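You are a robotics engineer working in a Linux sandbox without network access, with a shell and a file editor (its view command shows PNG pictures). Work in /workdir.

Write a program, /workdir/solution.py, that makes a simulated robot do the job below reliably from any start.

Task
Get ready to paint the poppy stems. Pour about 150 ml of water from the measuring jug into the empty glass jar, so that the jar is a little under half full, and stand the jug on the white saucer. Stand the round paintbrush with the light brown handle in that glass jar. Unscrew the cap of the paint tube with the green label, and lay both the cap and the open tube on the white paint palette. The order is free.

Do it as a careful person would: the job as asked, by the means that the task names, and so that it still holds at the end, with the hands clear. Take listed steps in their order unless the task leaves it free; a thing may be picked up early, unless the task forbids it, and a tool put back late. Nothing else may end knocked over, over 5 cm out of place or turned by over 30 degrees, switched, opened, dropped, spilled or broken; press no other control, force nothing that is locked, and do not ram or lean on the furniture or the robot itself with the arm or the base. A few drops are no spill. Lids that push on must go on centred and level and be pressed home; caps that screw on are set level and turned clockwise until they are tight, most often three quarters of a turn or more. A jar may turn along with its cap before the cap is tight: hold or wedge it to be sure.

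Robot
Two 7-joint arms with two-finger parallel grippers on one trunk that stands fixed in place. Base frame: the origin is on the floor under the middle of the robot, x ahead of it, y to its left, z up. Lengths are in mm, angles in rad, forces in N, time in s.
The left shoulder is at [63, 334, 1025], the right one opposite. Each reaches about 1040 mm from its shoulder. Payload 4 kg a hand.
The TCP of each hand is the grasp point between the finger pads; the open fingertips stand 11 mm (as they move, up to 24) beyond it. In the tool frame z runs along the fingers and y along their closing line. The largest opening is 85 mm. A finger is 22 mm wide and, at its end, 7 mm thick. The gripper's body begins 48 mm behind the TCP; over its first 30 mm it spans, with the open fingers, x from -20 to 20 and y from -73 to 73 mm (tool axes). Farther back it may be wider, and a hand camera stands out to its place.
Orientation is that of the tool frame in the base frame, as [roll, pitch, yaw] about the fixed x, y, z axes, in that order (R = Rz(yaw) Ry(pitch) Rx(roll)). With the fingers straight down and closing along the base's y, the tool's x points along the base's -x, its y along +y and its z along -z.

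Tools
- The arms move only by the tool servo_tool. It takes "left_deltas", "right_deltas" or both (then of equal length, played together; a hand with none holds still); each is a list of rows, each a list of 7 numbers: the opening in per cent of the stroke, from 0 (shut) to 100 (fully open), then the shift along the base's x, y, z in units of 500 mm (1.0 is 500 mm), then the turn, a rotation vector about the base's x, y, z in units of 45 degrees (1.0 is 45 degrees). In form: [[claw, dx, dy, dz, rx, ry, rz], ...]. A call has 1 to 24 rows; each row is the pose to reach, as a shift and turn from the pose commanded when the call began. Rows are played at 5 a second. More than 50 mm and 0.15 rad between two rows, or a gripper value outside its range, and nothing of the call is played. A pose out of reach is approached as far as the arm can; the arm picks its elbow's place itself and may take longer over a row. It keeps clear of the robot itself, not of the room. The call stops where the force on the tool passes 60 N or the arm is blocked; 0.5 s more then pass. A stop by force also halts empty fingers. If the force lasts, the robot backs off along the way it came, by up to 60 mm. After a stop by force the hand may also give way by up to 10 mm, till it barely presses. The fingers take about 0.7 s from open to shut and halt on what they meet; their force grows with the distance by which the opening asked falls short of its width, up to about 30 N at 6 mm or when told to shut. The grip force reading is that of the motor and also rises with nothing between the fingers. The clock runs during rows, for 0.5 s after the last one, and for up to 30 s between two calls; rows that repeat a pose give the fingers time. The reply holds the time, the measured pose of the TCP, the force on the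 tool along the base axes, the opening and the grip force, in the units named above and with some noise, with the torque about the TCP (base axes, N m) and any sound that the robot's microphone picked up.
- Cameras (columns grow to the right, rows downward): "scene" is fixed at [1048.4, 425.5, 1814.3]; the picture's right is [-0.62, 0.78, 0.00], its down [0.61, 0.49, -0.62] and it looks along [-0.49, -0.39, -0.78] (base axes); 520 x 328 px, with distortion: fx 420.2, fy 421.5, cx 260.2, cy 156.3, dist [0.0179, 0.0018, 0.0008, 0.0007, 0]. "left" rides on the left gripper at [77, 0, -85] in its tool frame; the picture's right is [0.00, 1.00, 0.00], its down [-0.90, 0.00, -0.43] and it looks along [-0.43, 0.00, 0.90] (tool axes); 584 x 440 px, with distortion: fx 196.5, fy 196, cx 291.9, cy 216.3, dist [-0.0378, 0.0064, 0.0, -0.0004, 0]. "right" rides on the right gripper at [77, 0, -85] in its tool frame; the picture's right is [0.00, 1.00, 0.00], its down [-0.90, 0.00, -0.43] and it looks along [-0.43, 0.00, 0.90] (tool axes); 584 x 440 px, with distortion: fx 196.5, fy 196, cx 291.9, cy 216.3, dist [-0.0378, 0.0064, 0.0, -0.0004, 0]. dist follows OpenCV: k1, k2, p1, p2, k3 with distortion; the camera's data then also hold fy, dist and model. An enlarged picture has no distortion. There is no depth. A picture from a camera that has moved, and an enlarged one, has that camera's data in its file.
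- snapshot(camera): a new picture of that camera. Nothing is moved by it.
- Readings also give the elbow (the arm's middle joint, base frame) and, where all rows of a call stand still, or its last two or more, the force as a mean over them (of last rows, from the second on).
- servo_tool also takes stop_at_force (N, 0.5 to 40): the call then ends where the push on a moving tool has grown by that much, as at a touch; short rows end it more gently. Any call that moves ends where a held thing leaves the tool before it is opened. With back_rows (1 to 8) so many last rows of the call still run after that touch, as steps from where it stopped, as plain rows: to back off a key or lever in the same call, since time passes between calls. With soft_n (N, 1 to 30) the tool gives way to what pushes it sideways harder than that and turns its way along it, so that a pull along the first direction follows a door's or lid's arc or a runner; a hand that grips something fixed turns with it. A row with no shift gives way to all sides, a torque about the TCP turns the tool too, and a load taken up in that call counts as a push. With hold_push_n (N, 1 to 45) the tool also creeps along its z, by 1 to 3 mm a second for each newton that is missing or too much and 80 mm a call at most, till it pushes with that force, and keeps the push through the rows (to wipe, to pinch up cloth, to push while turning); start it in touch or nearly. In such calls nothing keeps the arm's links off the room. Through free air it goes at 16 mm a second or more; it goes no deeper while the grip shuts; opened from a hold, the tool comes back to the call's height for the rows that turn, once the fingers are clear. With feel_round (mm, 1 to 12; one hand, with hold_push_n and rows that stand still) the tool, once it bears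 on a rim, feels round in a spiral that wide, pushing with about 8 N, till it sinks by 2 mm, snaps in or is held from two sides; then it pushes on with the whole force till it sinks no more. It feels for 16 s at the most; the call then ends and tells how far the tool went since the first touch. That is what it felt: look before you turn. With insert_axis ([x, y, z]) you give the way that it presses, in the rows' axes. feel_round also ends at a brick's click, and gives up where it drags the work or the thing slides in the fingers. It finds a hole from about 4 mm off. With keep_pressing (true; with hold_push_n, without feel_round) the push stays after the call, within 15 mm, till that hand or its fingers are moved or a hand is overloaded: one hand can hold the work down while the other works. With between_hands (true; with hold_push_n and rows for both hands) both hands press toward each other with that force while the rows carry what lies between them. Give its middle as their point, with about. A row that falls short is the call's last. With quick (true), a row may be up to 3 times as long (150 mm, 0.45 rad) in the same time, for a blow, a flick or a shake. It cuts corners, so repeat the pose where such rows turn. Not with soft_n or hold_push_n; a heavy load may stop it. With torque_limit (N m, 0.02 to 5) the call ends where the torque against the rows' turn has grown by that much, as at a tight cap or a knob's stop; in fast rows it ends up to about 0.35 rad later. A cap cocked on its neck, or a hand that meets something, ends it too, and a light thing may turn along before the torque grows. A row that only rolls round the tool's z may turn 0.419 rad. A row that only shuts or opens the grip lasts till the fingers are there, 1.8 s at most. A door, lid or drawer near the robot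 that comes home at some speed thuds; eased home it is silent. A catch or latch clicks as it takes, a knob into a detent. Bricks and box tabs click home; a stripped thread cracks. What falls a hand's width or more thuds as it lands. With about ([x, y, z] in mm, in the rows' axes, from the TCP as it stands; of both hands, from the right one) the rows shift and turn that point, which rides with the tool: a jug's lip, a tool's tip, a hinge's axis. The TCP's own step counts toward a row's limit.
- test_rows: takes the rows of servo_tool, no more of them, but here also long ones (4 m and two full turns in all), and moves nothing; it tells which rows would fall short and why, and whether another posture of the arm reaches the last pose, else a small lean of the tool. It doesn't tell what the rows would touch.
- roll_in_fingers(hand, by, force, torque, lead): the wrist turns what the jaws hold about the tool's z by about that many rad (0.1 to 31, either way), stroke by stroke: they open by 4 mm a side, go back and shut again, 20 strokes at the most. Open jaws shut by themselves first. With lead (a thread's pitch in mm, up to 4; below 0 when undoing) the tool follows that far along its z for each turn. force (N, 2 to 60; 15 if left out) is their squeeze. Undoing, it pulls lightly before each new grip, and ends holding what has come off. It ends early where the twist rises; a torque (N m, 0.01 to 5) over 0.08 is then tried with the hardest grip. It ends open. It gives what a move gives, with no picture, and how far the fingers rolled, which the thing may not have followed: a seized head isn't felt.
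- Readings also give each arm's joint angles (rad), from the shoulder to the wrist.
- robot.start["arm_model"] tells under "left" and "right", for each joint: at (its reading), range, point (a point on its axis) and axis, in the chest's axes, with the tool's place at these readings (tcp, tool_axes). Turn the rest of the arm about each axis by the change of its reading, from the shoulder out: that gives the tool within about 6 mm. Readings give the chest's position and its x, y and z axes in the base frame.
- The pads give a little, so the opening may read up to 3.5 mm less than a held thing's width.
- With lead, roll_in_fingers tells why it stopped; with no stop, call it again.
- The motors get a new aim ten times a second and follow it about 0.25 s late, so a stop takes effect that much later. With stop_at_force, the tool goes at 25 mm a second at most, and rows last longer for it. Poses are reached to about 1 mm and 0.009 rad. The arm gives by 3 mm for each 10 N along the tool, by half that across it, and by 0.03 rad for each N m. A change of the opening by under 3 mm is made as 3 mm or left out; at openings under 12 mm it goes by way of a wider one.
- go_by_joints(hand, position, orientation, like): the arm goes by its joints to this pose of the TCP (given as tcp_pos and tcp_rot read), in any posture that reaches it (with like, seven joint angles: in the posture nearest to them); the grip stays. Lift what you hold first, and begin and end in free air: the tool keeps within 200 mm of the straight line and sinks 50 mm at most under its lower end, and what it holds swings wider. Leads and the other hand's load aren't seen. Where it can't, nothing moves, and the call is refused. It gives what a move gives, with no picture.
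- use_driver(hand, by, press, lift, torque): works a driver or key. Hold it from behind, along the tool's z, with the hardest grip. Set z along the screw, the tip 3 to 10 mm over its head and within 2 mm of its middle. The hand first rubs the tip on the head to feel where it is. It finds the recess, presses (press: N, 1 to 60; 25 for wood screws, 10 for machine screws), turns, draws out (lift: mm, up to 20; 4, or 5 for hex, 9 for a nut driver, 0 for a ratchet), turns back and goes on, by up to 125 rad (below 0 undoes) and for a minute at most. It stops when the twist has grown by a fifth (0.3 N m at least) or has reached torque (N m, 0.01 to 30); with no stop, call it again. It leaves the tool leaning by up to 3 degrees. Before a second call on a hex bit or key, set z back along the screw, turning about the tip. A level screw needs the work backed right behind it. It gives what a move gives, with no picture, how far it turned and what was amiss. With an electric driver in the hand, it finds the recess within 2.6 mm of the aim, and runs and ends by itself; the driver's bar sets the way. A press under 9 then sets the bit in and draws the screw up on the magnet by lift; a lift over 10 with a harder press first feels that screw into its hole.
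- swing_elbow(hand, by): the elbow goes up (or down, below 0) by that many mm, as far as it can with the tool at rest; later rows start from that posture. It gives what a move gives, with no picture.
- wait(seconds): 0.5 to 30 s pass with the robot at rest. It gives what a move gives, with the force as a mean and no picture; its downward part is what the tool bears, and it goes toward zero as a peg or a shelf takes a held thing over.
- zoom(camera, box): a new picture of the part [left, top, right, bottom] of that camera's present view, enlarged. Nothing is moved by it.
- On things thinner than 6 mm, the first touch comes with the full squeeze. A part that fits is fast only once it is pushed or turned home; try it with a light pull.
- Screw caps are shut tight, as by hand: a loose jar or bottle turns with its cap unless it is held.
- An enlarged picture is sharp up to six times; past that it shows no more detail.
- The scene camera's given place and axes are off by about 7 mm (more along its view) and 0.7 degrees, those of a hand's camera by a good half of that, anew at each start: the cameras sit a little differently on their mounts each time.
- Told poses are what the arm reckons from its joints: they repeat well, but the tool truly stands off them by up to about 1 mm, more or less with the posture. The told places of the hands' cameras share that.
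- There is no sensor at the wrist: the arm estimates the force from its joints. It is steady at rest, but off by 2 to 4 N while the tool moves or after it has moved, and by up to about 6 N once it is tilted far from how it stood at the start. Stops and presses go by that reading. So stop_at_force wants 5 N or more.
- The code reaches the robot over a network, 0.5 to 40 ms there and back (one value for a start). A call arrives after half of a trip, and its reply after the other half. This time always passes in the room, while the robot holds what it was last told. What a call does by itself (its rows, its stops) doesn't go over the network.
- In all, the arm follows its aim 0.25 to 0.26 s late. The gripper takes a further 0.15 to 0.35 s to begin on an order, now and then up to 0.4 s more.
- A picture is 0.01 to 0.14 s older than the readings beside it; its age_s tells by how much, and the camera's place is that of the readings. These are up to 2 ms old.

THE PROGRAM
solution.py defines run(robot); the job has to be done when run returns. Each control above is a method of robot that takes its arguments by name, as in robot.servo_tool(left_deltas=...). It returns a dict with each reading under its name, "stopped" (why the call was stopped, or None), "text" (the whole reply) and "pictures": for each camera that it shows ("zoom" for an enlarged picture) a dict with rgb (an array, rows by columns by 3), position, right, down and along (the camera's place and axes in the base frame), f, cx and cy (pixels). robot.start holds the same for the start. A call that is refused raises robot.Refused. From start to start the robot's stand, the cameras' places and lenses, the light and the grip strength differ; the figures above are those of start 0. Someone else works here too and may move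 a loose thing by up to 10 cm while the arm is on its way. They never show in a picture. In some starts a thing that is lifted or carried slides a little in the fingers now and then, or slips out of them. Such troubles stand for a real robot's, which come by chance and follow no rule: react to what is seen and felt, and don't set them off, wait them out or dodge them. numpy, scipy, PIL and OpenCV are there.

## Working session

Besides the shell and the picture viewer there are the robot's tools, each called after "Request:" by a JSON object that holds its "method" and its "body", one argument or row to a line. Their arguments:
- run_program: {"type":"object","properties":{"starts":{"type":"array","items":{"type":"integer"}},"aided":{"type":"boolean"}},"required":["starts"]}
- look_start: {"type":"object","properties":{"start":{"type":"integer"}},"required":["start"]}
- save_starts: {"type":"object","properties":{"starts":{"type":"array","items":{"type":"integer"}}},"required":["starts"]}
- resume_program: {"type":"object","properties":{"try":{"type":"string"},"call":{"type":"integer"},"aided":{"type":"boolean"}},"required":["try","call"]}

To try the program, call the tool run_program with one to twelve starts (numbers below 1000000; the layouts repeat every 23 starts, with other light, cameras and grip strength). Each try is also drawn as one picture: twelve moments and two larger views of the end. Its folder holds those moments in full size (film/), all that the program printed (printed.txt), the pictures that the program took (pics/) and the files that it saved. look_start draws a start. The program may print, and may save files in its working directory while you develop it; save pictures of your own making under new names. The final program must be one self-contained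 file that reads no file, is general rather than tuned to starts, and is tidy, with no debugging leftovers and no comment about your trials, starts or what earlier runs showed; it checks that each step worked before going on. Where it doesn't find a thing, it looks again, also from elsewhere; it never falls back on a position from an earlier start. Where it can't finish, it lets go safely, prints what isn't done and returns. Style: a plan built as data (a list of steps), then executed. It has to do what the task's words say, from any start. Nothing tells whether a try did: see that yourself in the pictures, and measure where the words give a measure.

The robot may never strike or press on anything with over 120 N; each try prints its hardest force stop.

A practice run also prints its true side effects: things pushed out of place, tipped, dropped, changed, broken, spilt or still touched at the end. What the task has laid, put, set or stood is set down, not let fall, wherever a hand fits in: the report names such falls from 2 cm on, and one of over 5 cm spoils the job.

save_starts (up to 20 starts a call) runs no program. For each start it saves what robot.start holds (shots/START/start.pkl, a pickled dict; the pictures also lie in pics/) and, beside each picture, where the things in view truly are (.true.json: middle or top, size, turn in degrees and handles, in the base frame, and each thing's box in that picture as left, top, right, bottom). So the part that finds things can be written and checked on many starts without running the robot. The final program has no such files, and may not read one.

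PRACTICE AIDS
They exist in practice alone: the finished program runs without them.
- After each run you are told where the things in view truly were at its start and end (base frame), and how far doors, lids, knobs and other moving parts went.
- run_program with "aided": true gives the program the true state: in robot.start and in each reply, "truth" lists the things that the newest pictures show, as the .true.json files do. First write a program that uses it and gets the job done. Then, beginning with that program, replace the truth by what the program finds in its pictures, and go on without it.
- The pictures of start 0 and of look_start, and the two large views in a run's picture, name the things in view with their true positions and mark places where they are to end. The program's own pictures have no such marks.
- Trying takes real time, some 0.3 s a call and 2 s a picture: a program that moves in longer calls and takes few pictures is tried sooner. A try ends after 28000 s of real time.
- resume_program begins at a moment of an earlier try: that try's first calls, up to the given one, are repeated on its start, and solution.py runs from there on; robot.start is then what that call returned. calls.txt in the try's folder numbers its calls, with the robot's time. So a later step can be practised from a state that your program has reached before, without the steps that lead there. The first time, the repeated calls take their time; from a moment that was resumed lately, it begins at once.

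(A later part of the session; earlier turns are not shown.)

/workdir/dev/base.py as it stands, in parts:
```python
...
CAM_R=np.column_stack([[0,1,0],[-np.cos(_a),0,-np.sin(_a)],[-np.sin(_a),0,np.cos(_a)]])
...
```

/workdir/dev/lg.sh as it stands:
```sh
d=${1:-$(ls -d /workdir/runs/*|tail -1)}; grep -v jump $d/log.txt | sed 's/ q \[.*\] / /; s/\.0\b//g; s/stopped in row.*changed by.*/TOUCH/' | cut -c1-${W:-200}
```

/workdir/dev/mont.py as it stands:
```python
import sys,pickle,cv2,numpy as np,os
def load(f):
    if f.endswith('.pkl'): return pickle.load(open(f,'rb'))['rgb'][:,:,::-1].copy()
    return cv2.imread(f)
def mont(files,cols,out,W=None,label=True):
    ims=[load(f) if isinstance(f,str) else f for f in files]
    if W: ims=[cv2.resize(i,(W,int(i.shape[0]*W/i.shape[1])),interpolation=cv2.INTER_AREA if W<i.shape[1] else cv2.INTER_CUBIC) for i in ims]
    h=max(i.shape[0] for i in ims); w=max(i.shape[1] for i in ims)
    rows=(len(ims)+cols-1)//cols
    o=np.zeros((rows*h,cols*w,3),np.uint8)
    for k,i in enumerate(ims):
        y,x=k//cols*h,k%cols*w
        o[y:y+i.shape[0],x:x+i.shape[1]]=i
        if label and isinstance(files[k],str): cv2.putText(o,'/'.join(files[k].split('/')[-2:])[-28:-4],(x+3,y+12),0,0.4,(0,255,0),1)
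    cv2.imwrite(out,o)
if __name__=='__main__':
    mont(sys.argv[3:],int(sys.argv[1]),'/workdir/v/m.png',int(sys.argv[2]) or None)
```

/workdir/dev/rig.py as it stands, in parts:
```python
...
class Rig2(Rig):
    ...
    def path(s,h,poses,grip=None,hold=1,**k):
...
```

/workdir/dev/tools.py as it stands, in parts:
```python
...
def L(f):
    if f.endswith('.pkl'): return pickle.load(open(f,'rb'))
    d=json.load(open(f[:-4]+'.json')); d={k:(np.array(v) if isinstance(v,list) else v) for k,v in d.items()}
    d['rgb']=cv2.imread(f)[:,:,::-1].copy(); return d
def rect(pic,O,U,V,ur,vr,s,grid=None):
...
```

```bash
cd /workdir; W=170 bash dev/lg.sh runs/014_start3; for s in 4 5 6 7 8; do echo == $s; grep -h -E "MOVED|LEFT|LOST|STOPPED|IN shut|IN back|IN off" runs/014_start$s/log.txt | cut -c1-150; done; grep jump runs/014_start3/log.txt | cut -c1-130 | tail -22
```

```text
IN shut 96.1 g jug [-0, -62, 50] -89 0 z 823 gap 49 21.6
LEFT 98.3 [479.8, 330.1, 1100.3] [580.5, -359, 906.3]
 98.3 left [479.8, 330.1, 1100.3] F [-0.7, 0.4, -0.1] T [-0.04, -0.08, -0.11] gap 85.3 0.1 stopped in row 5 (right hand): the held thing left the tool; the commanded pose
 98.3 right [580.5, -359, 906.3] F [-0.6, 0.3, 0.9] T [-0.63, -0.35, 0.01] gap 36 22.6 stopped in row 5 (right hand): the held thing left the tool; the commanded pose is 
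LOST measuring jug [581, -301, 822] -86 0 [510, -104, 759]
IN shut 114.8 g jug [-1, -62, 50] -86 0 z 823 gap 49 21.9
IN lift 116.4 g jug [-1, -61, 52] -86 1 z 849 gap 49 21.3
IN at 118.6 g jug [-1, -61, 52] -80 1 z 849 gap 49 21.2
IN 50 124.9 g jug [-1, -61, 53] -80 51 z 898 gap 49 21.5
IN 65 135.6 g jug [-1, -60, 52] -81 67 z 919 gap 49 21.5
IN back 143.5 g jug [-0, -61, 52] -80 2 z 850 gap 49 21.2
IN over 150 g jug [-0, -60, 53] 180 2 z 858 gap 49 21.6
STOPPED TOUCH
IN down 153 g jug [0, -59, 53] 180 1 z 834 gap 49 20.9
tubedown 174.2 right [511, -133.1, 775.7] F [0.1, 0.5, 1.5] T [-0.29, -0.11, 0.07] gap 30.3 0 None
IN shut 176.3  tube [15, 1, 16] 1 87 z 757 gap 20.1 4.8
IN lift 177.9  tube [14, 1, 16] 1 87 z 796 gap 20.1 5
IN lift2 179.6  tube [15, 1, 16] 1 87 z 917 gap 20.1 4.4
IN shown 182.6  tube [16, 1, 17] 0 53 z 927 gap 20.1 4.5
cap [518.03, 33.58, 952.48] [519, 33, 950]
oncap 199.2 left [519.2, 47.7, 962.3] F [-1.8, 0.3, -1.4] T [-0.27, -0.21, 0.05] gap 29.2 0.1 None
xes: [[1, 0, 0], [0, 1, 0], [0, 0, 1]] | fingers rolled: -11.17 | strokes: 4 | stopped: it has come off its thread and is still held
IN rolled 243.4  tube [17, 1, 16] 0 53 z 928 gap 20.1 4
IN rolled 243.4 e cap [-0, 0, 18] -74 53 z 956 gap 12.2 21.2
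IN off 245.9 e cap [-0, 0, 18] -74 53 z 987 gap 12.2 21.6
IN off 245.9  tube [17, 1, 16] 0 53 z 928 gap 19.7 3.9
IN over 252 e cap [-0, 1, 19] -180 1 z 861 gap 12.2 22.1
STOPPED TOUCH
IN down 255.2 e cap [-1, 0, 19] 180 1 z 766 gap 12.2 21.7
IN over 268.2  tube [18, 0, 16] -36 88 z 860 gap 19.7 3.7
STOPPED TOUCH
IN down 271  tube [18, -0, 16] -36 87 z 769 gap 19.7 4.1
IN shut 295 brush [-60, 0, 17] 168 90 z 769 gap 4.4 17.9
IN lift 296.6 brush [-61, 1, 16] 168 90 z 809 gap 4.4 18.2
IN lift2 298.9 brush [-61, 0, 16] 168 90 z 1040 gap 4.4 18.3
IN over 303.2 brush [-61, 1, 16] -150 27 z 961 gap 4.4 18.7
IN in 306.7 brush [-61, 0, 17] -150 27 z 846 gap 4.4 18.2
IN bottom 308.4 brush [-61, 1, 16] -150 27 z 829 gap 4.4 18.2
END measuring jug [763, -410, 834] 180 2 [759, 909]
END glass jar [640, -160, 802] -90 0 [750, 855]
END saucer [780, -410, 760] -90 0 [750, 770]
END round paintbrush [643, -170, 825] -150 32 [753, 896]
END sap green paint tube [489, 309, 768] -38 87 [757, 778]
END paint palette [519, 367, 765] -84 0 [759, 772]
END tube cap [564, 369, 766] -180 0 [761, 771]
== 4
IN shut 97.1 g jug [-1.0, -61.0, 49.0] -90.0 0 z 823.0 gap 49.1 25.3
IN back 125.8 g jug [-1.0, -61.0, 50.0] -80.0 1 z 851.0 gap 48.8 25.0
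STOPPED stopped in row 8 (right hand): the force on the tool changed by as much as was asked; the commanded pose now l
IN shut 159.2  tube [14.0, 1.0, 17.0] 1.0 87 z 757.0 gap 19.9 7.0
IN off 228.2 e cap [1.0, 0.0, 18.0] -75.0 53 z 987.0 gap 12.5 25.8
IN off 228.2  tube [16.0, 0.0, 16.0] 0.0 52 z 929.0 gap 19.9 6.7
STOPPED stopped in row 6 (left hand): the force on the tool changed by as much as was asked; the commanded pose now li
== 5
IN shut 95.8 g jug [-0.0, -62.0, 49.0] -90.0 0 z 823.0 gap 49.2 26.9
IN back 124.5 g jug [0.0, -61.0, 52.0] -80.0 1 z 850.0 gap 48.8 26.1
STOPPED stopped in row 8 (right hand): the force on the tool changed by as much as was asked; the commanded pose now l
IN shut 158.7  tube [15.0, 0.0, 16.0] 1.0 87 z 757.0 gap 20.0 9.2
IN off 226.7 e cap [0.0, 0.0, 17.0] -73.0 52 z 988.0 gap 12.4 26.5
IN off 226.7  tube [14.0, 0.0, 16.0] 0.0 52 z 929.0 gap 20.0 8.4
STOPPED stopped in row 7 (left hand): the force on the tool changed by as much as was asked; the commanded pose now li
== 6
IN shut 96.0 g jug [-0.0, -62.0, 49.0] -90.0 0 z 823.0 gap 48.7 42.4
IN back 124.8 g jug [-1.0, -62.0, 50.0] -80.0 0 z 852.0 gap 48.7 42.0
STOPPED stopped in row 9 (right hand): the force on the tool changed by as much as was asked; the commanded pose now l
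IN shut 157.6  tube [14.0, 0.0, 16.0] 1.0 87 z 757.0 gap 19.9 10.2
IN off 227.0 e cap [-0.0, -0.0, 17.0] -75.0 53 z 988.0 gap 12.5 42.7
IN off 227.0  tube [15.0, -0.0, 16.0] 0.0 52 z 930.0 gap 19.9 10.4
STOPPED stopped in row 6 (left hand): the force on the tool changed by as much as was asked; the commanded pose now li
STOPPED stopped in row 6 (right hand): the force on the tool changed by as much as was asked; the commanded pose now l
IN shut 276.2 brush [-59.0, 0.0, 16.0] 168.0 90 z 769.0 gap 4.3 39.0
== 7
IN shut 95.8 g jug [0.0, -62.0, 50.0] -90.0 0 z 823.0 gap 48.8 27.6
IN back 124.8 g jug [0.0, -62.0, 51.0] -80.0 0 z 851.0 gap 48.8 27.2
STOPPED stopped in row 8 (right hand): the force on the tool changed by as much as was asked; the commanded pose now l
IN shut 157.4  tube [15.0, -1.0, 16.0] 2.0 87 z 757.0 gap 20.1 4.2
IN off 226.8 e cap [1.0, 1.0, 18.0] -74.0 52 z 988.0 gap 12.4 28.4
IN off 226.8  tube [15.0, 0.0, 16.0] 0.0 52 z 929.0 gap 20.1 4.6
STOPPED stopped in row 6 (left hand): the force on the tool changed by as much as was asked; the commanded pose now li
== 8
IN shut 95.7 g jug [-1.0, -63.0, 50.0] -90.0 0 z 823.0 gap 49.1 25.0
IN back 124.4 g jug [1.0, -62.0, 52.0] -81.0 1 z 850.0 gap 48.7 25.3
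STOPPED stopped in row 7 (right hand): the force on the tool changed by as much as was asked; the commanded pose now l
IN shut 156.2  tube [14.0, -1.0, 16.0] 2.0 87 z 757.0 gap 19.9 7.0
IN off 225.4 e cap [-1.0, -0.0, 16.0] -74.0 52 z 989.0 gap 12.4 26.0
IN off 225.4  tube [15.0, -0.0, 16.0] 0.0 52 z 930.0 gap 19.9 7.0
STOPPED stopped in row 6 (left hand): the force on the tool changed by as much as was asked; the commanded pose now li
jump left 82.0 None [0.55, 0.47, 0.7, 1.16, -0.3, 1.6, -2.8] [0.56, 0.48, 0.71, 1.16, -0.3, 1.6, -2.8] [230.1, 229.8, 1396.1] [0.1
jump left 84.8 None [0.79, 0.03, 0.06, 1.9, 0.36, 0.91, -2.48] [0.8, 0.03, 0.07, 1.9, 0.36, 0.91, -2.48] [73.1, 324.8, 1444.9] [-0
jump left 87.4 None [0.08, 0.25, 0.12, 1.39, -0.03, 1.5, -2.06] [0.11, 0.25, 0.15, 1.39, -0.04, 1.5, -2.06] [165.9, 324.0, 1432.0]
jump right 88.6 None [0.05, 0.34, -0.08, 1.45, 0.03, 1.36, -0.13] [0.06, 0.34, -0.08, 1.45, 0.03, 1.36, -0.13] [200.2, -327.9, 142
jump right 90.0 None [-0.04, 0.55, 0.02, 1.32, -0.01, 1.28, 0.06] [-0.04, 0.55, 0.02, 1.32, -0.01, 1.28, 0.07] [280.0, -345.1, 138
jump left 105.5 None [-0.04, 0.26, -0.05, 1.38, 0.01, 1.5, -2.1] [-0.03, 0.26, -0.04, 1.39, 0.01, 1.5, -2.11] [166.1, 337.9, 1431.
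jump right 107.0 None [0.05, 0.34, -0.07, 1.45, 0.02, 1.35, -0.12] [0.06, 0.34, -0.05, 1.45, 0.02, 1.35, -0.12] [198.1, -326.9, 14
jump right 108.8 None [-0.06, 0.56, 0.01, 1.29, -0.0, 1.28, 0.14] [-0.06, 0.56, 0.0, 1.3, -0.01, 1.28, 0.14] [284.0, -349.9, 1381.
jump right 161.4 None [-0.12, 0.93, 0.03, 0.49, -0.02, 1.73, 0.13] [-0.11, 0.93, 0.06, 0.48, -0.05, 1.74, 0.14] [395.9, -371.9, 12
jump right 164.2 None [0.34, 0.56, 0.02, 1.24, -0.01, 1.34, -0.31] [0.35, 0.57, 0.04, 1.24, -0.02, 1.34, -0.31] [274.9, -258.2, 13
jump right 166.4 None [0.45, 0.38, -0.01, 1.78, 0.01, 0.99, -0.47] [0.47, 0.38, 0.01, 1.77, -0.0, 0.99, -0.46] [203.0, -263.9, 141
jump right 170.6 None [0.23, 0.56, -0.05, 1.68, -0.3, 0.86, -1.63] [0.25, 0.56, -0.02, 1.69, -0.32, 0.86, -1.61] [276.1, -279.9, 1
jump right 182.6 None [0.07, 0.63, -0.19, 1.72, -1.03, 0.9, -1.07] [0.06, 0.63, -0.2, 1.72, -1.03, 0.89, -1.07] [306.9, -320.0, 13
jump left 195.5 None [-0.16, 0.53, -0.17, 1.71, -0.93, 1.15, 2.09] [-0.19, 0.53, -0.21, 1.7, -0.92, 1.13, 2.08] [266.9, 375.2, 138
jump left 252.0 None [-0.09, 0.62, -0.02, 1.55, 0.01, 0.97, -1.51] [-0.06, 0.62, 0.02, 1.56, -0.01, 0.96, -1.49] [303.1, 349.9, 13
jump left 261.8 None [-0.29, 0.23, 0.02, 1.42, -0.0, 1.49, -1.27] [-0.26, 0.22, 0.06, 1.43, -0.02, 1.49, -1.25] [149.9, 359.1, 143
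jump right 268.2 None [1.11, 1.21, 0.73, 0.42, -0.71, 1.35, -3.01] [1.11, 1.21, 0.74, 0.43, -0.72, 1.35, -3.0] [242.0, 20.0, 1171.
jump right 283.1 None [0.58, 0.62, -0.04, 1.33, 0.02, 1.2, -0.62] [0.59, 0.62, -0.02, 1.33, 0.01, 1.2, -0.61] [265.0, -199.0, 1367
jump right 288.3 None [0.54, 0.69, 0.16, 1.25, -0.11, 1.21, -2.15] [0.55, 0.7, 0.19, 1.24, -0.13, 1.22, -2.14] [294.1, -194.0, 134
jump right 303.2 None [0.61, 0.83, 0.03, 1.22, 1.1, 1.4, -2.02] [0.64, 0.83, 0.08, 1.22, 1.07, 1.38, -2.01] [313.1, -149.0, 1308.0
jump right 318.6 None [0.26, 0.55, -0.12, 1.05, 0.06, 1.54, -0.37] [0.25, 0.55, -0.14, 1.05, 0.07, 1.55, -0.37] [274.0, -281.0, 13
jump right 320.2 None [0.27, 0.3, -0.04, 1.32, 0.01, 1.52, -0.31] [0.27, 0.3, -0.04, 1.32, 0.01, 1.52, -0.31] [183.2, -301.9, 1425
```

```bash
cd /workdir; python3 dev/mont.py 3 520 runs/014_start3/s[rl][0-4].pkl
```

```text
(no output)
```

View /workdir/v/m.png

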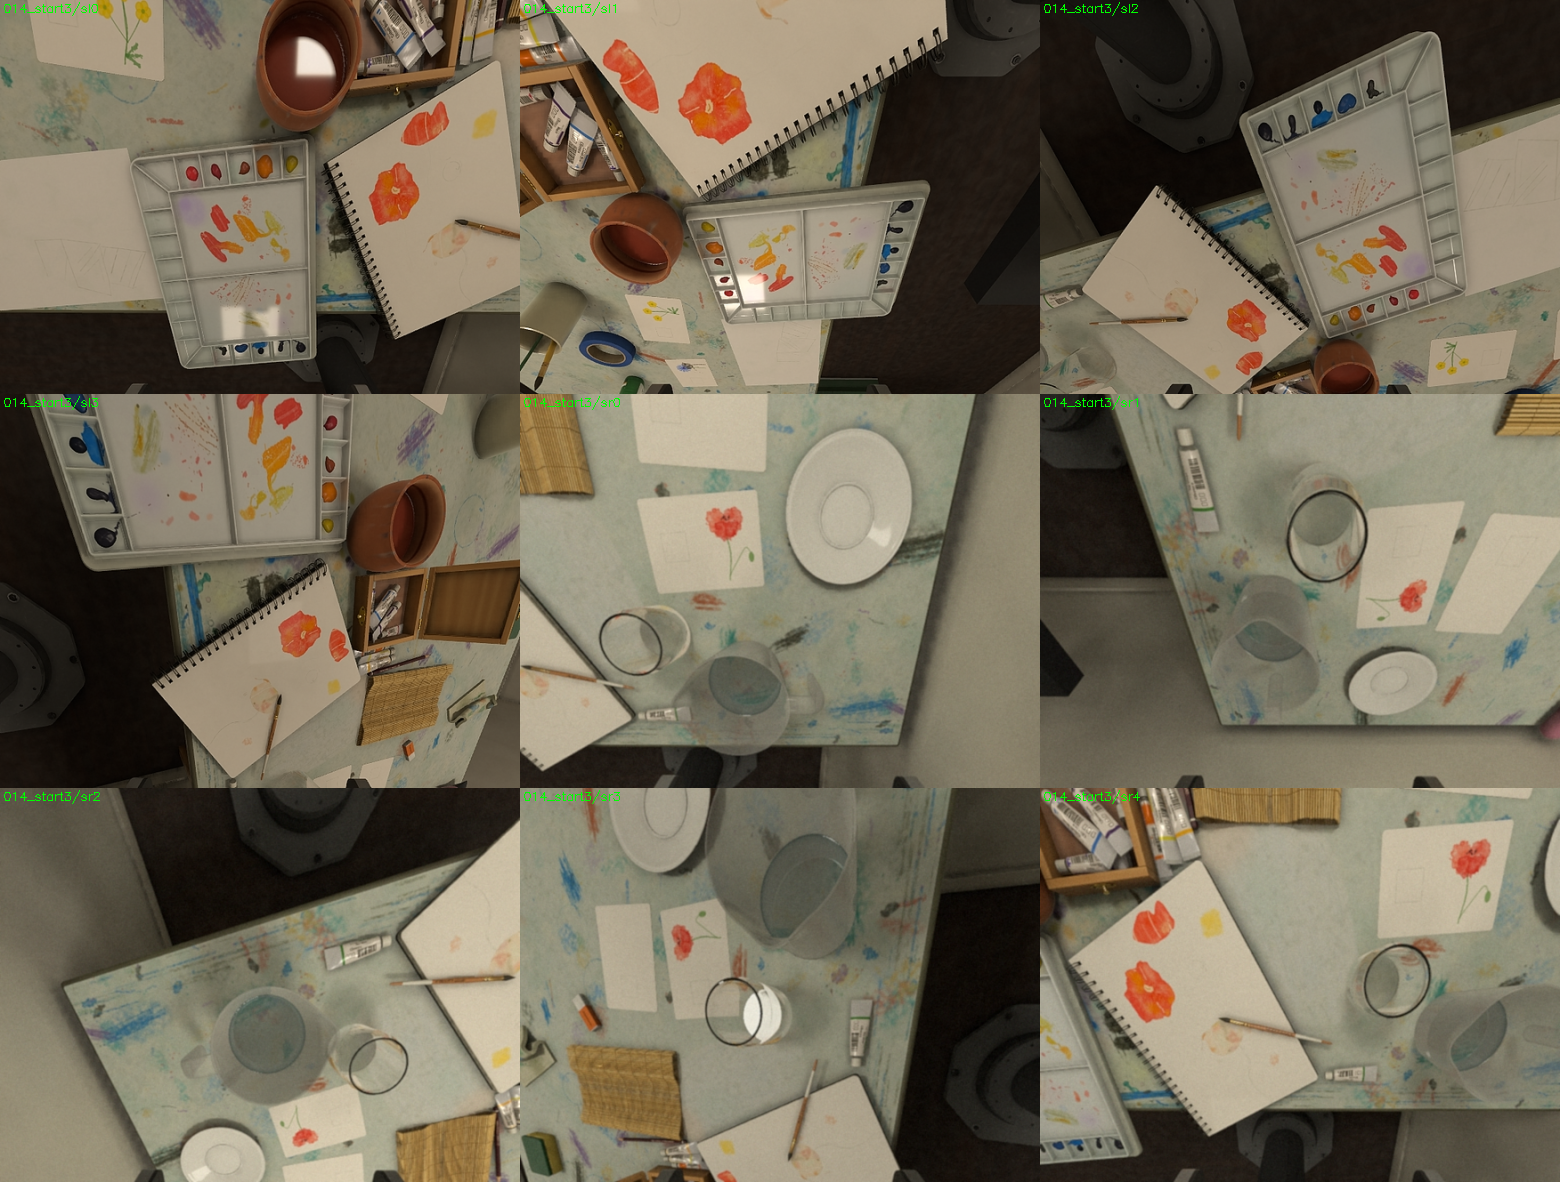

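```bash
cd /workdir; python3 dev/mont.py 4 390 runs/014_start[3456]/jugtop.pkl runs/014_start[3456]/jugpre.pkl runs/014_start[3456]/jugat.pkl runs/014_start[3456]/jugend.pkl
```

```text
(no output)
```

View /workdir/v/m.png

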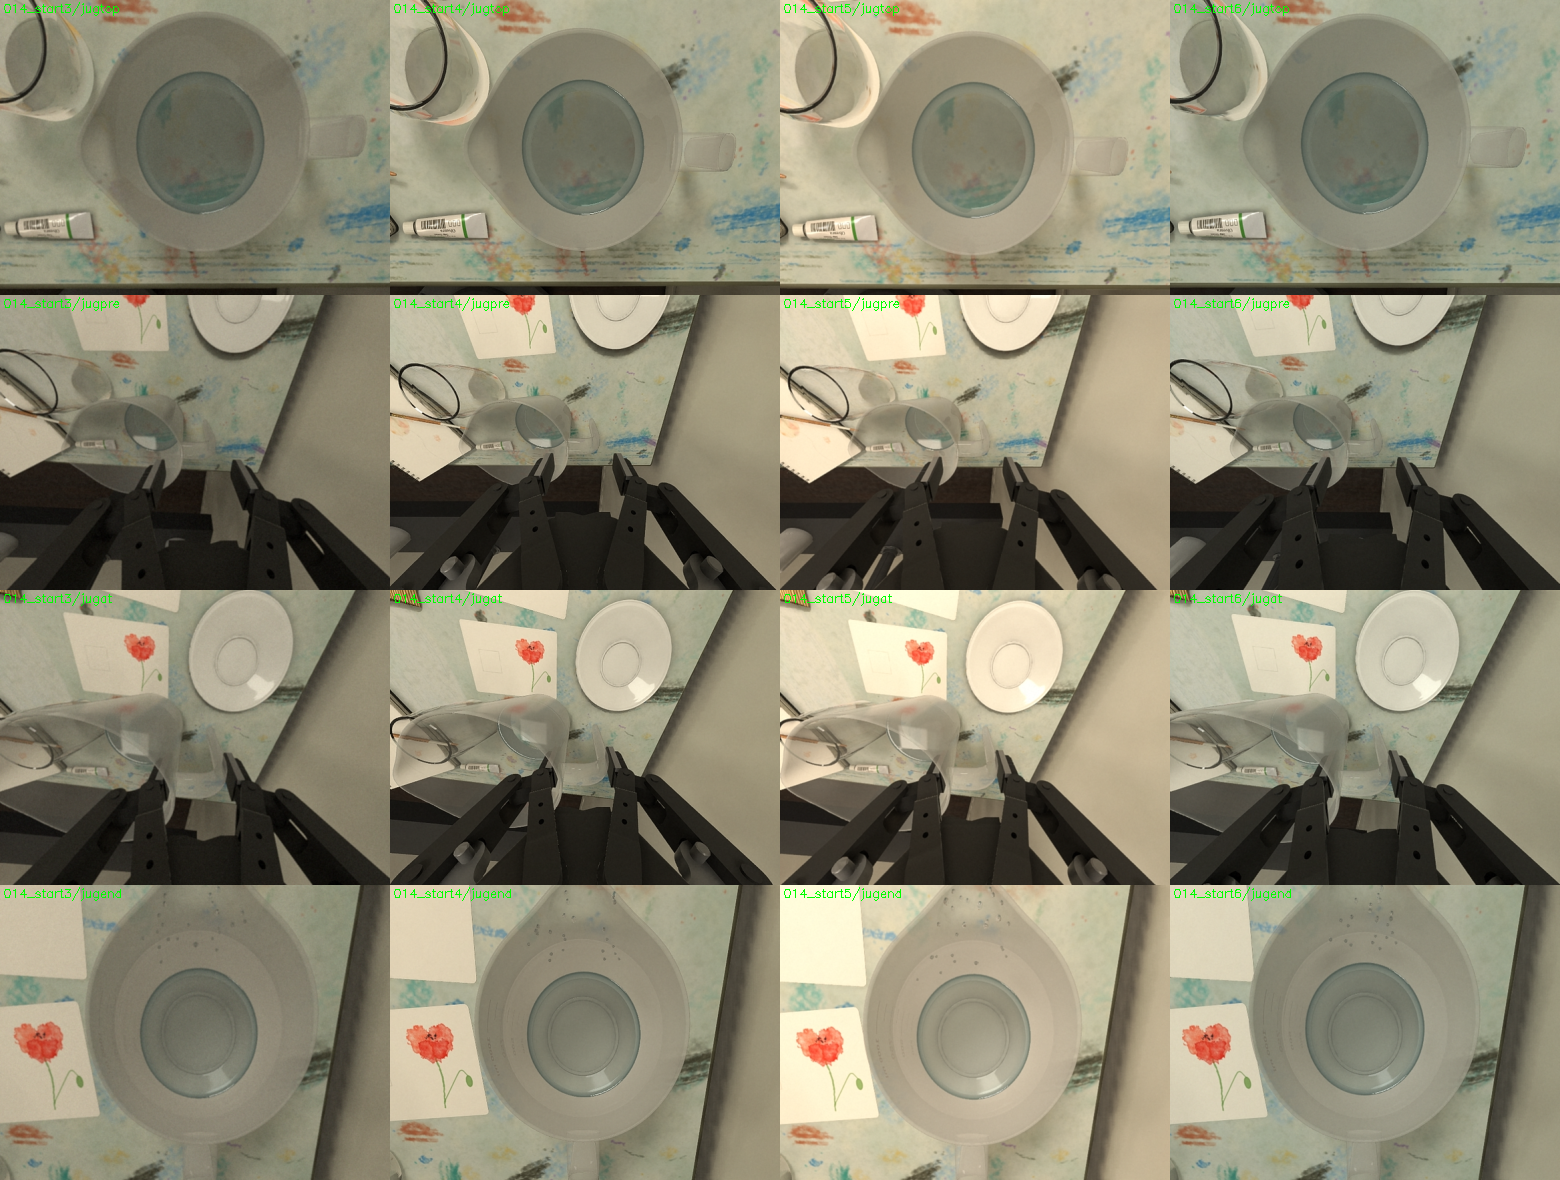

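```bash
cd /workdir; python3 - <<'E'
import sys; sys.path.insert(0,'dev')
from tools import *
A=[]
for i in range(40):
    s=pickle.load(open(f'shots/{i}/start.pkl','rb'))
    for h in('left','right'):
        p=s['pictures'][h]; R=Rot.from_euler('xyz',s[h+'_tcp_rot']).as_matrix()
        C=np.column_stack([p['right'],p['down'],p['along']])
        A.append(np.r_[R.T@(p['position']-s[h+'_tcp_pos']),np.degrees(Rot.from_matrix(R.T@C@CAM_R.T).as_rotvec()),p['f'],p['cx'],p['cy'],p['rgb'].shape[:2],p['dist'][0]])
A=np.array(A); print(A[:10]); print(A.min(0)); print(A.max(0))
S=np.array([np.r_[(p:=pickle.load(open(f'shots/{i}/start.pkl','rb'))['pictures']['scene'])['position'],p['f'],p['rgb'].shape[:2]] for i in range(40)]); print(S.min(0),S.max(0))
print(s.keys(), s['pictures']['left'].keys())
E
```

```text
[[ 77.2   -0.78 -85.1   -0.01  -0.    -0.09 196.5  291.9  216.3  440.   584.    -0.04]
 [ 76.43   0.76 -86.26   0.08  -0.02  -0.16 196.5  291.9  216.3  440.   584.    -0.04]
 [ 76.6   -0.68 -85.1   -0.16  -0.04  -0.12 196.5  291.9  216.3  440.   584.    -0.04]
 [ 77.1    0.88 -85.8   -0.03  -0.08  -0.05 196.5  291.9  216.3  440.   584.    -0.04]
 [ 76.37   0.53 -85.05  -0.02  -0.19   0.   196.5  291.9  216.3  440.   584.    -0.04]
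 [ 77.5   -0.49 -86.1   -0.06  -0.13  -0.07 196.5  291.9  216.3  440.   584.    -0.04]
 [ 77.37   0.72 -85.15   0.02  -0.21  -0.03 196.5  291.9  216.3  440.   584.    -0.04]
 [ 76.44  -0.91 -85.93   0.02  -0.19  -0.07 196.5  291.9  216.3  440.   584.    -0.04]
 [ 76.7    0.59 -84.9   -0.02  -0.02   0.11 196.5  291.9  216.3  440.   584.    -0.04]
 [ 75.75  -1.   -83.33  -0.02  -0.06   0.07 196.5  291.9  216.3  440.   584.    -0.04]]
[ 75.43  -1.37 -86.26  -0.16  -0.23  -0.16 196.5  291.9  216.3  440.   584.    -0.04]
[ 77.9    1.23 -83.33   0.23   0.05   0.18 196.5  291.9  216.3  440.   584.    -0.04]
[ 537.4 -483.  1532.1  300.3  328.   520. ] [1363.8 1541.5 1974.6  455.2  328.   520. ]
dict_keys(['stopped', 'text', 't', 'left_tcp_pos', 'left_tcp_rot', 'left_force', 'left_torque', 'left_finger_gap', 'left_finger_force', 'left_joint angles', 'left_elbow', 'right_tcp_pos', 'right_tcp_rot', 'right_force', 'right_torque', 'right_finger_gap', 'right_finger_force', 'right_joint angles', 'right_elbow', 'chest position', 'chest axes', 'pictures', 'arm_model']) dict_keys(['position', 'right', 'down', 'along', 'f', 'cx', 'cy', 'fy', 'dist', 'model', 'age_s', 'rgb'])
```

```bash
cd /workdir; python3 dev/mont.py 4 390 runs/010_start1/fing85.pkl runs/010_start1/fing0.pkl runs/014_start[36]/tubetop.pkl runs/014_start[36]/tubepre.pkl  runs/014_start[36]/tubeheld.pkl runs/014_start[36]/tubeshown.pkl runs/014_start[36]/capview.pkl runs/014_start[36]/oncap.pkl runs/014_start[36]/off.pkl
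```

```text
(no output)
```

View /workdir/v/m.png

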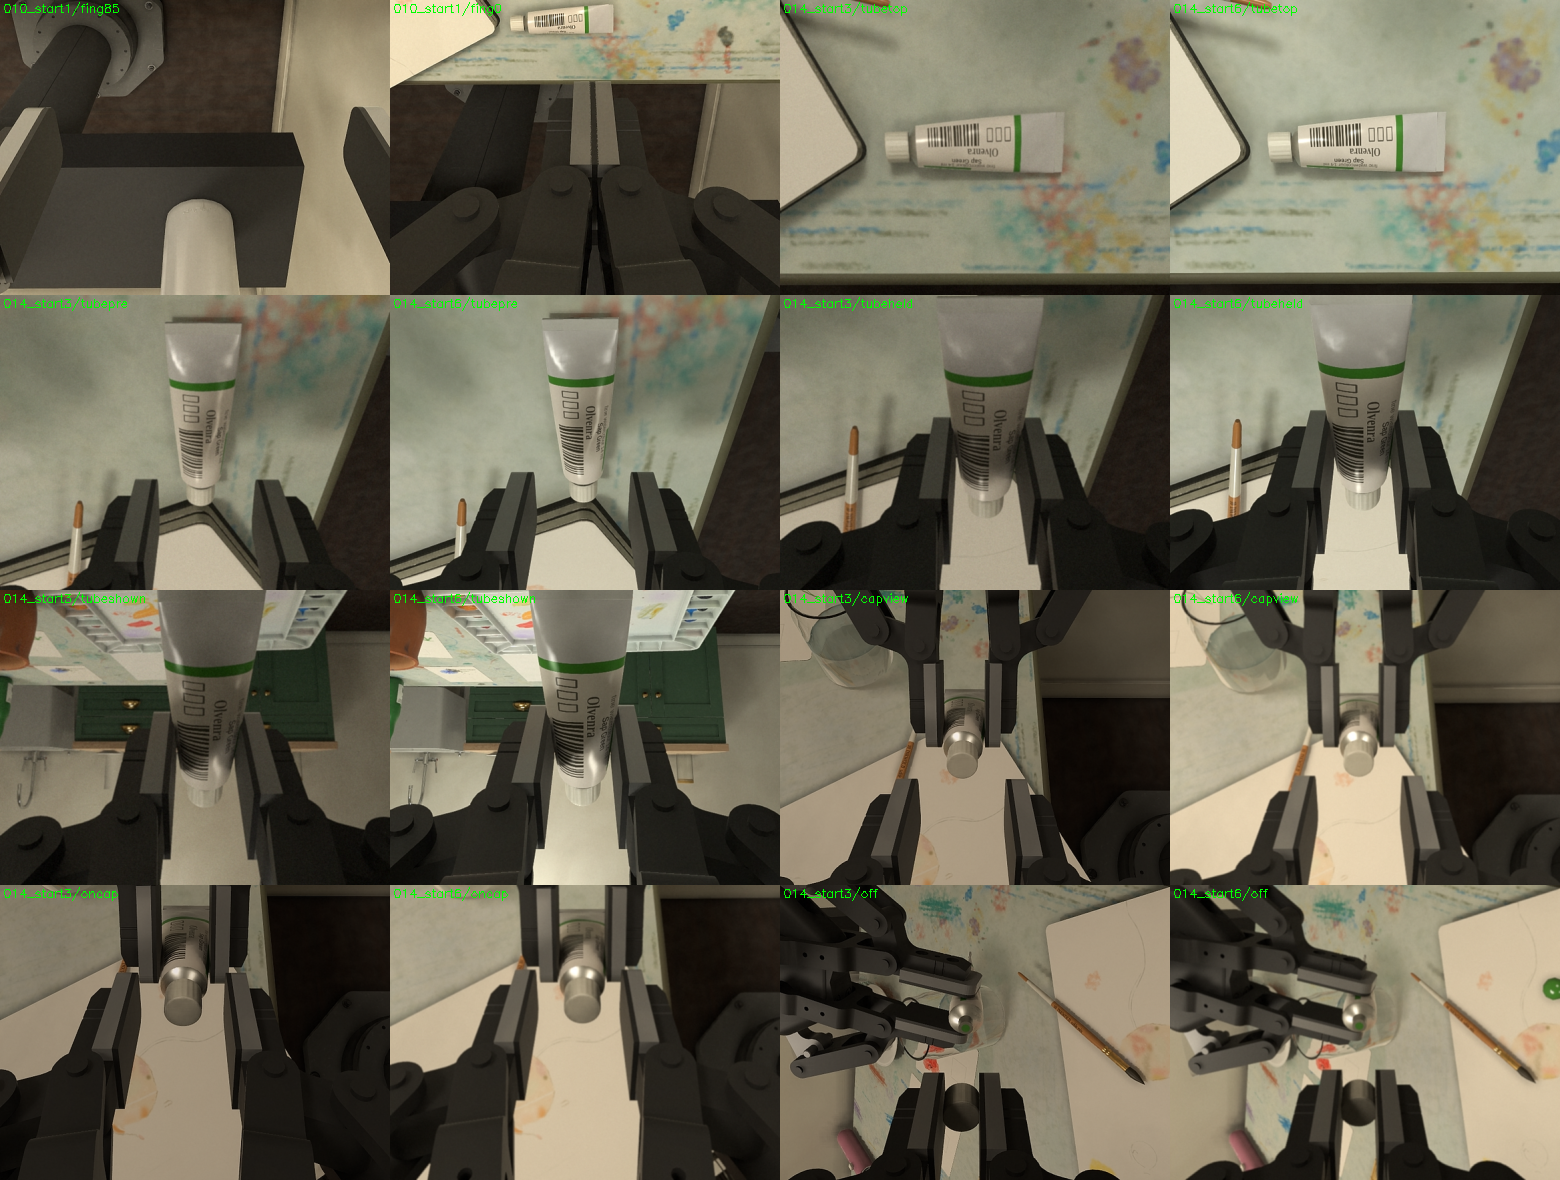

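```bash
cd /workdir; python3 dev/mont.py 4 390 runs/014_start[4578]/off.pkl runs/010_start1/p{54,58,61,64,67,73}b.pkl runs/010_start1/p{61,64}a.pkl runs/010_start1/q[012].pkl runs/010_start1/jartop.pkl
```

```text
(no output)
```

View /workdir/v/m.png

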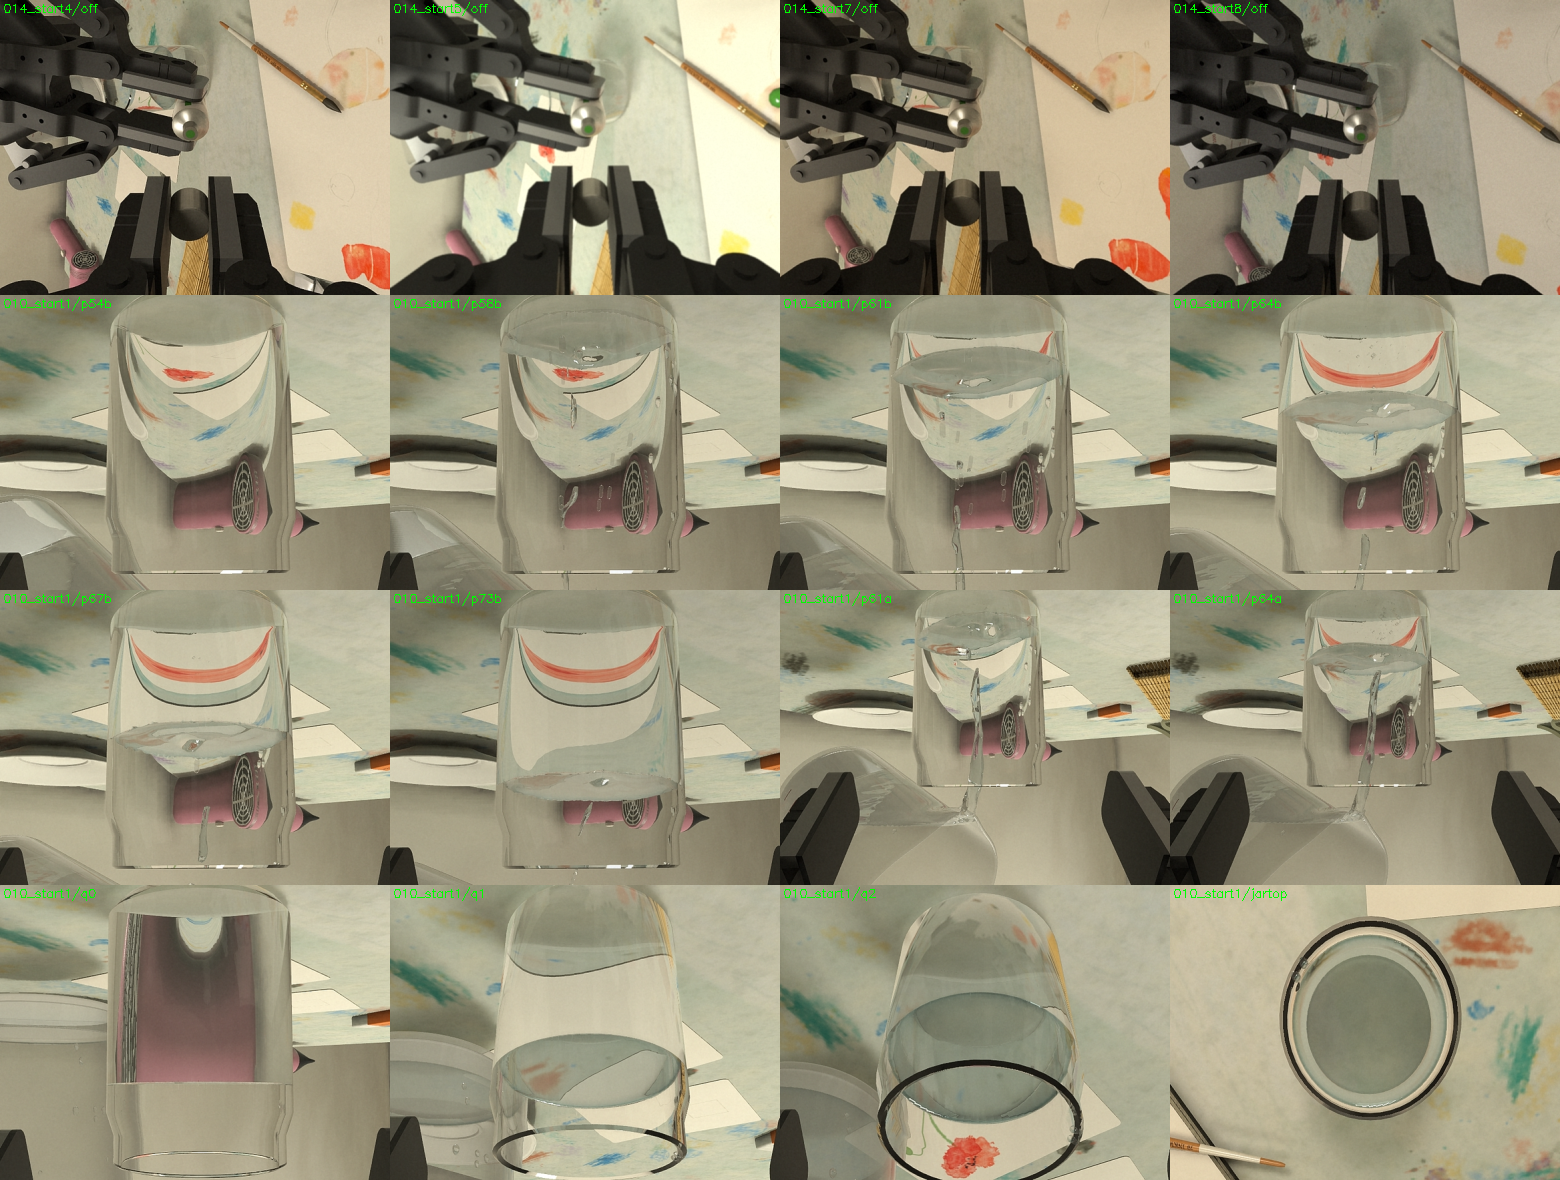

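```bash
cd /workdir; python3 - <<'E'
import sys; sys.path.insert(0,'dev')
from tools import *
r='runs/014_start6/'
p=L(r+'sl0.pkl'); a=np.radians(-84)
im=rect(p,[517,366,765],[np.cos(a),np.sin(a),0],[np.sin(a),-np.cos(a),0],(-140,140),(-180,180),1.6,20)
mont([r+'brushtop.pkl',r+'brushheld.pkl',r+'brushover.pkl',r+'brushend.pkl',r+'tubeleft.pkl',im],3,'v/m.png',520)
E
```

```text
(no output)
```

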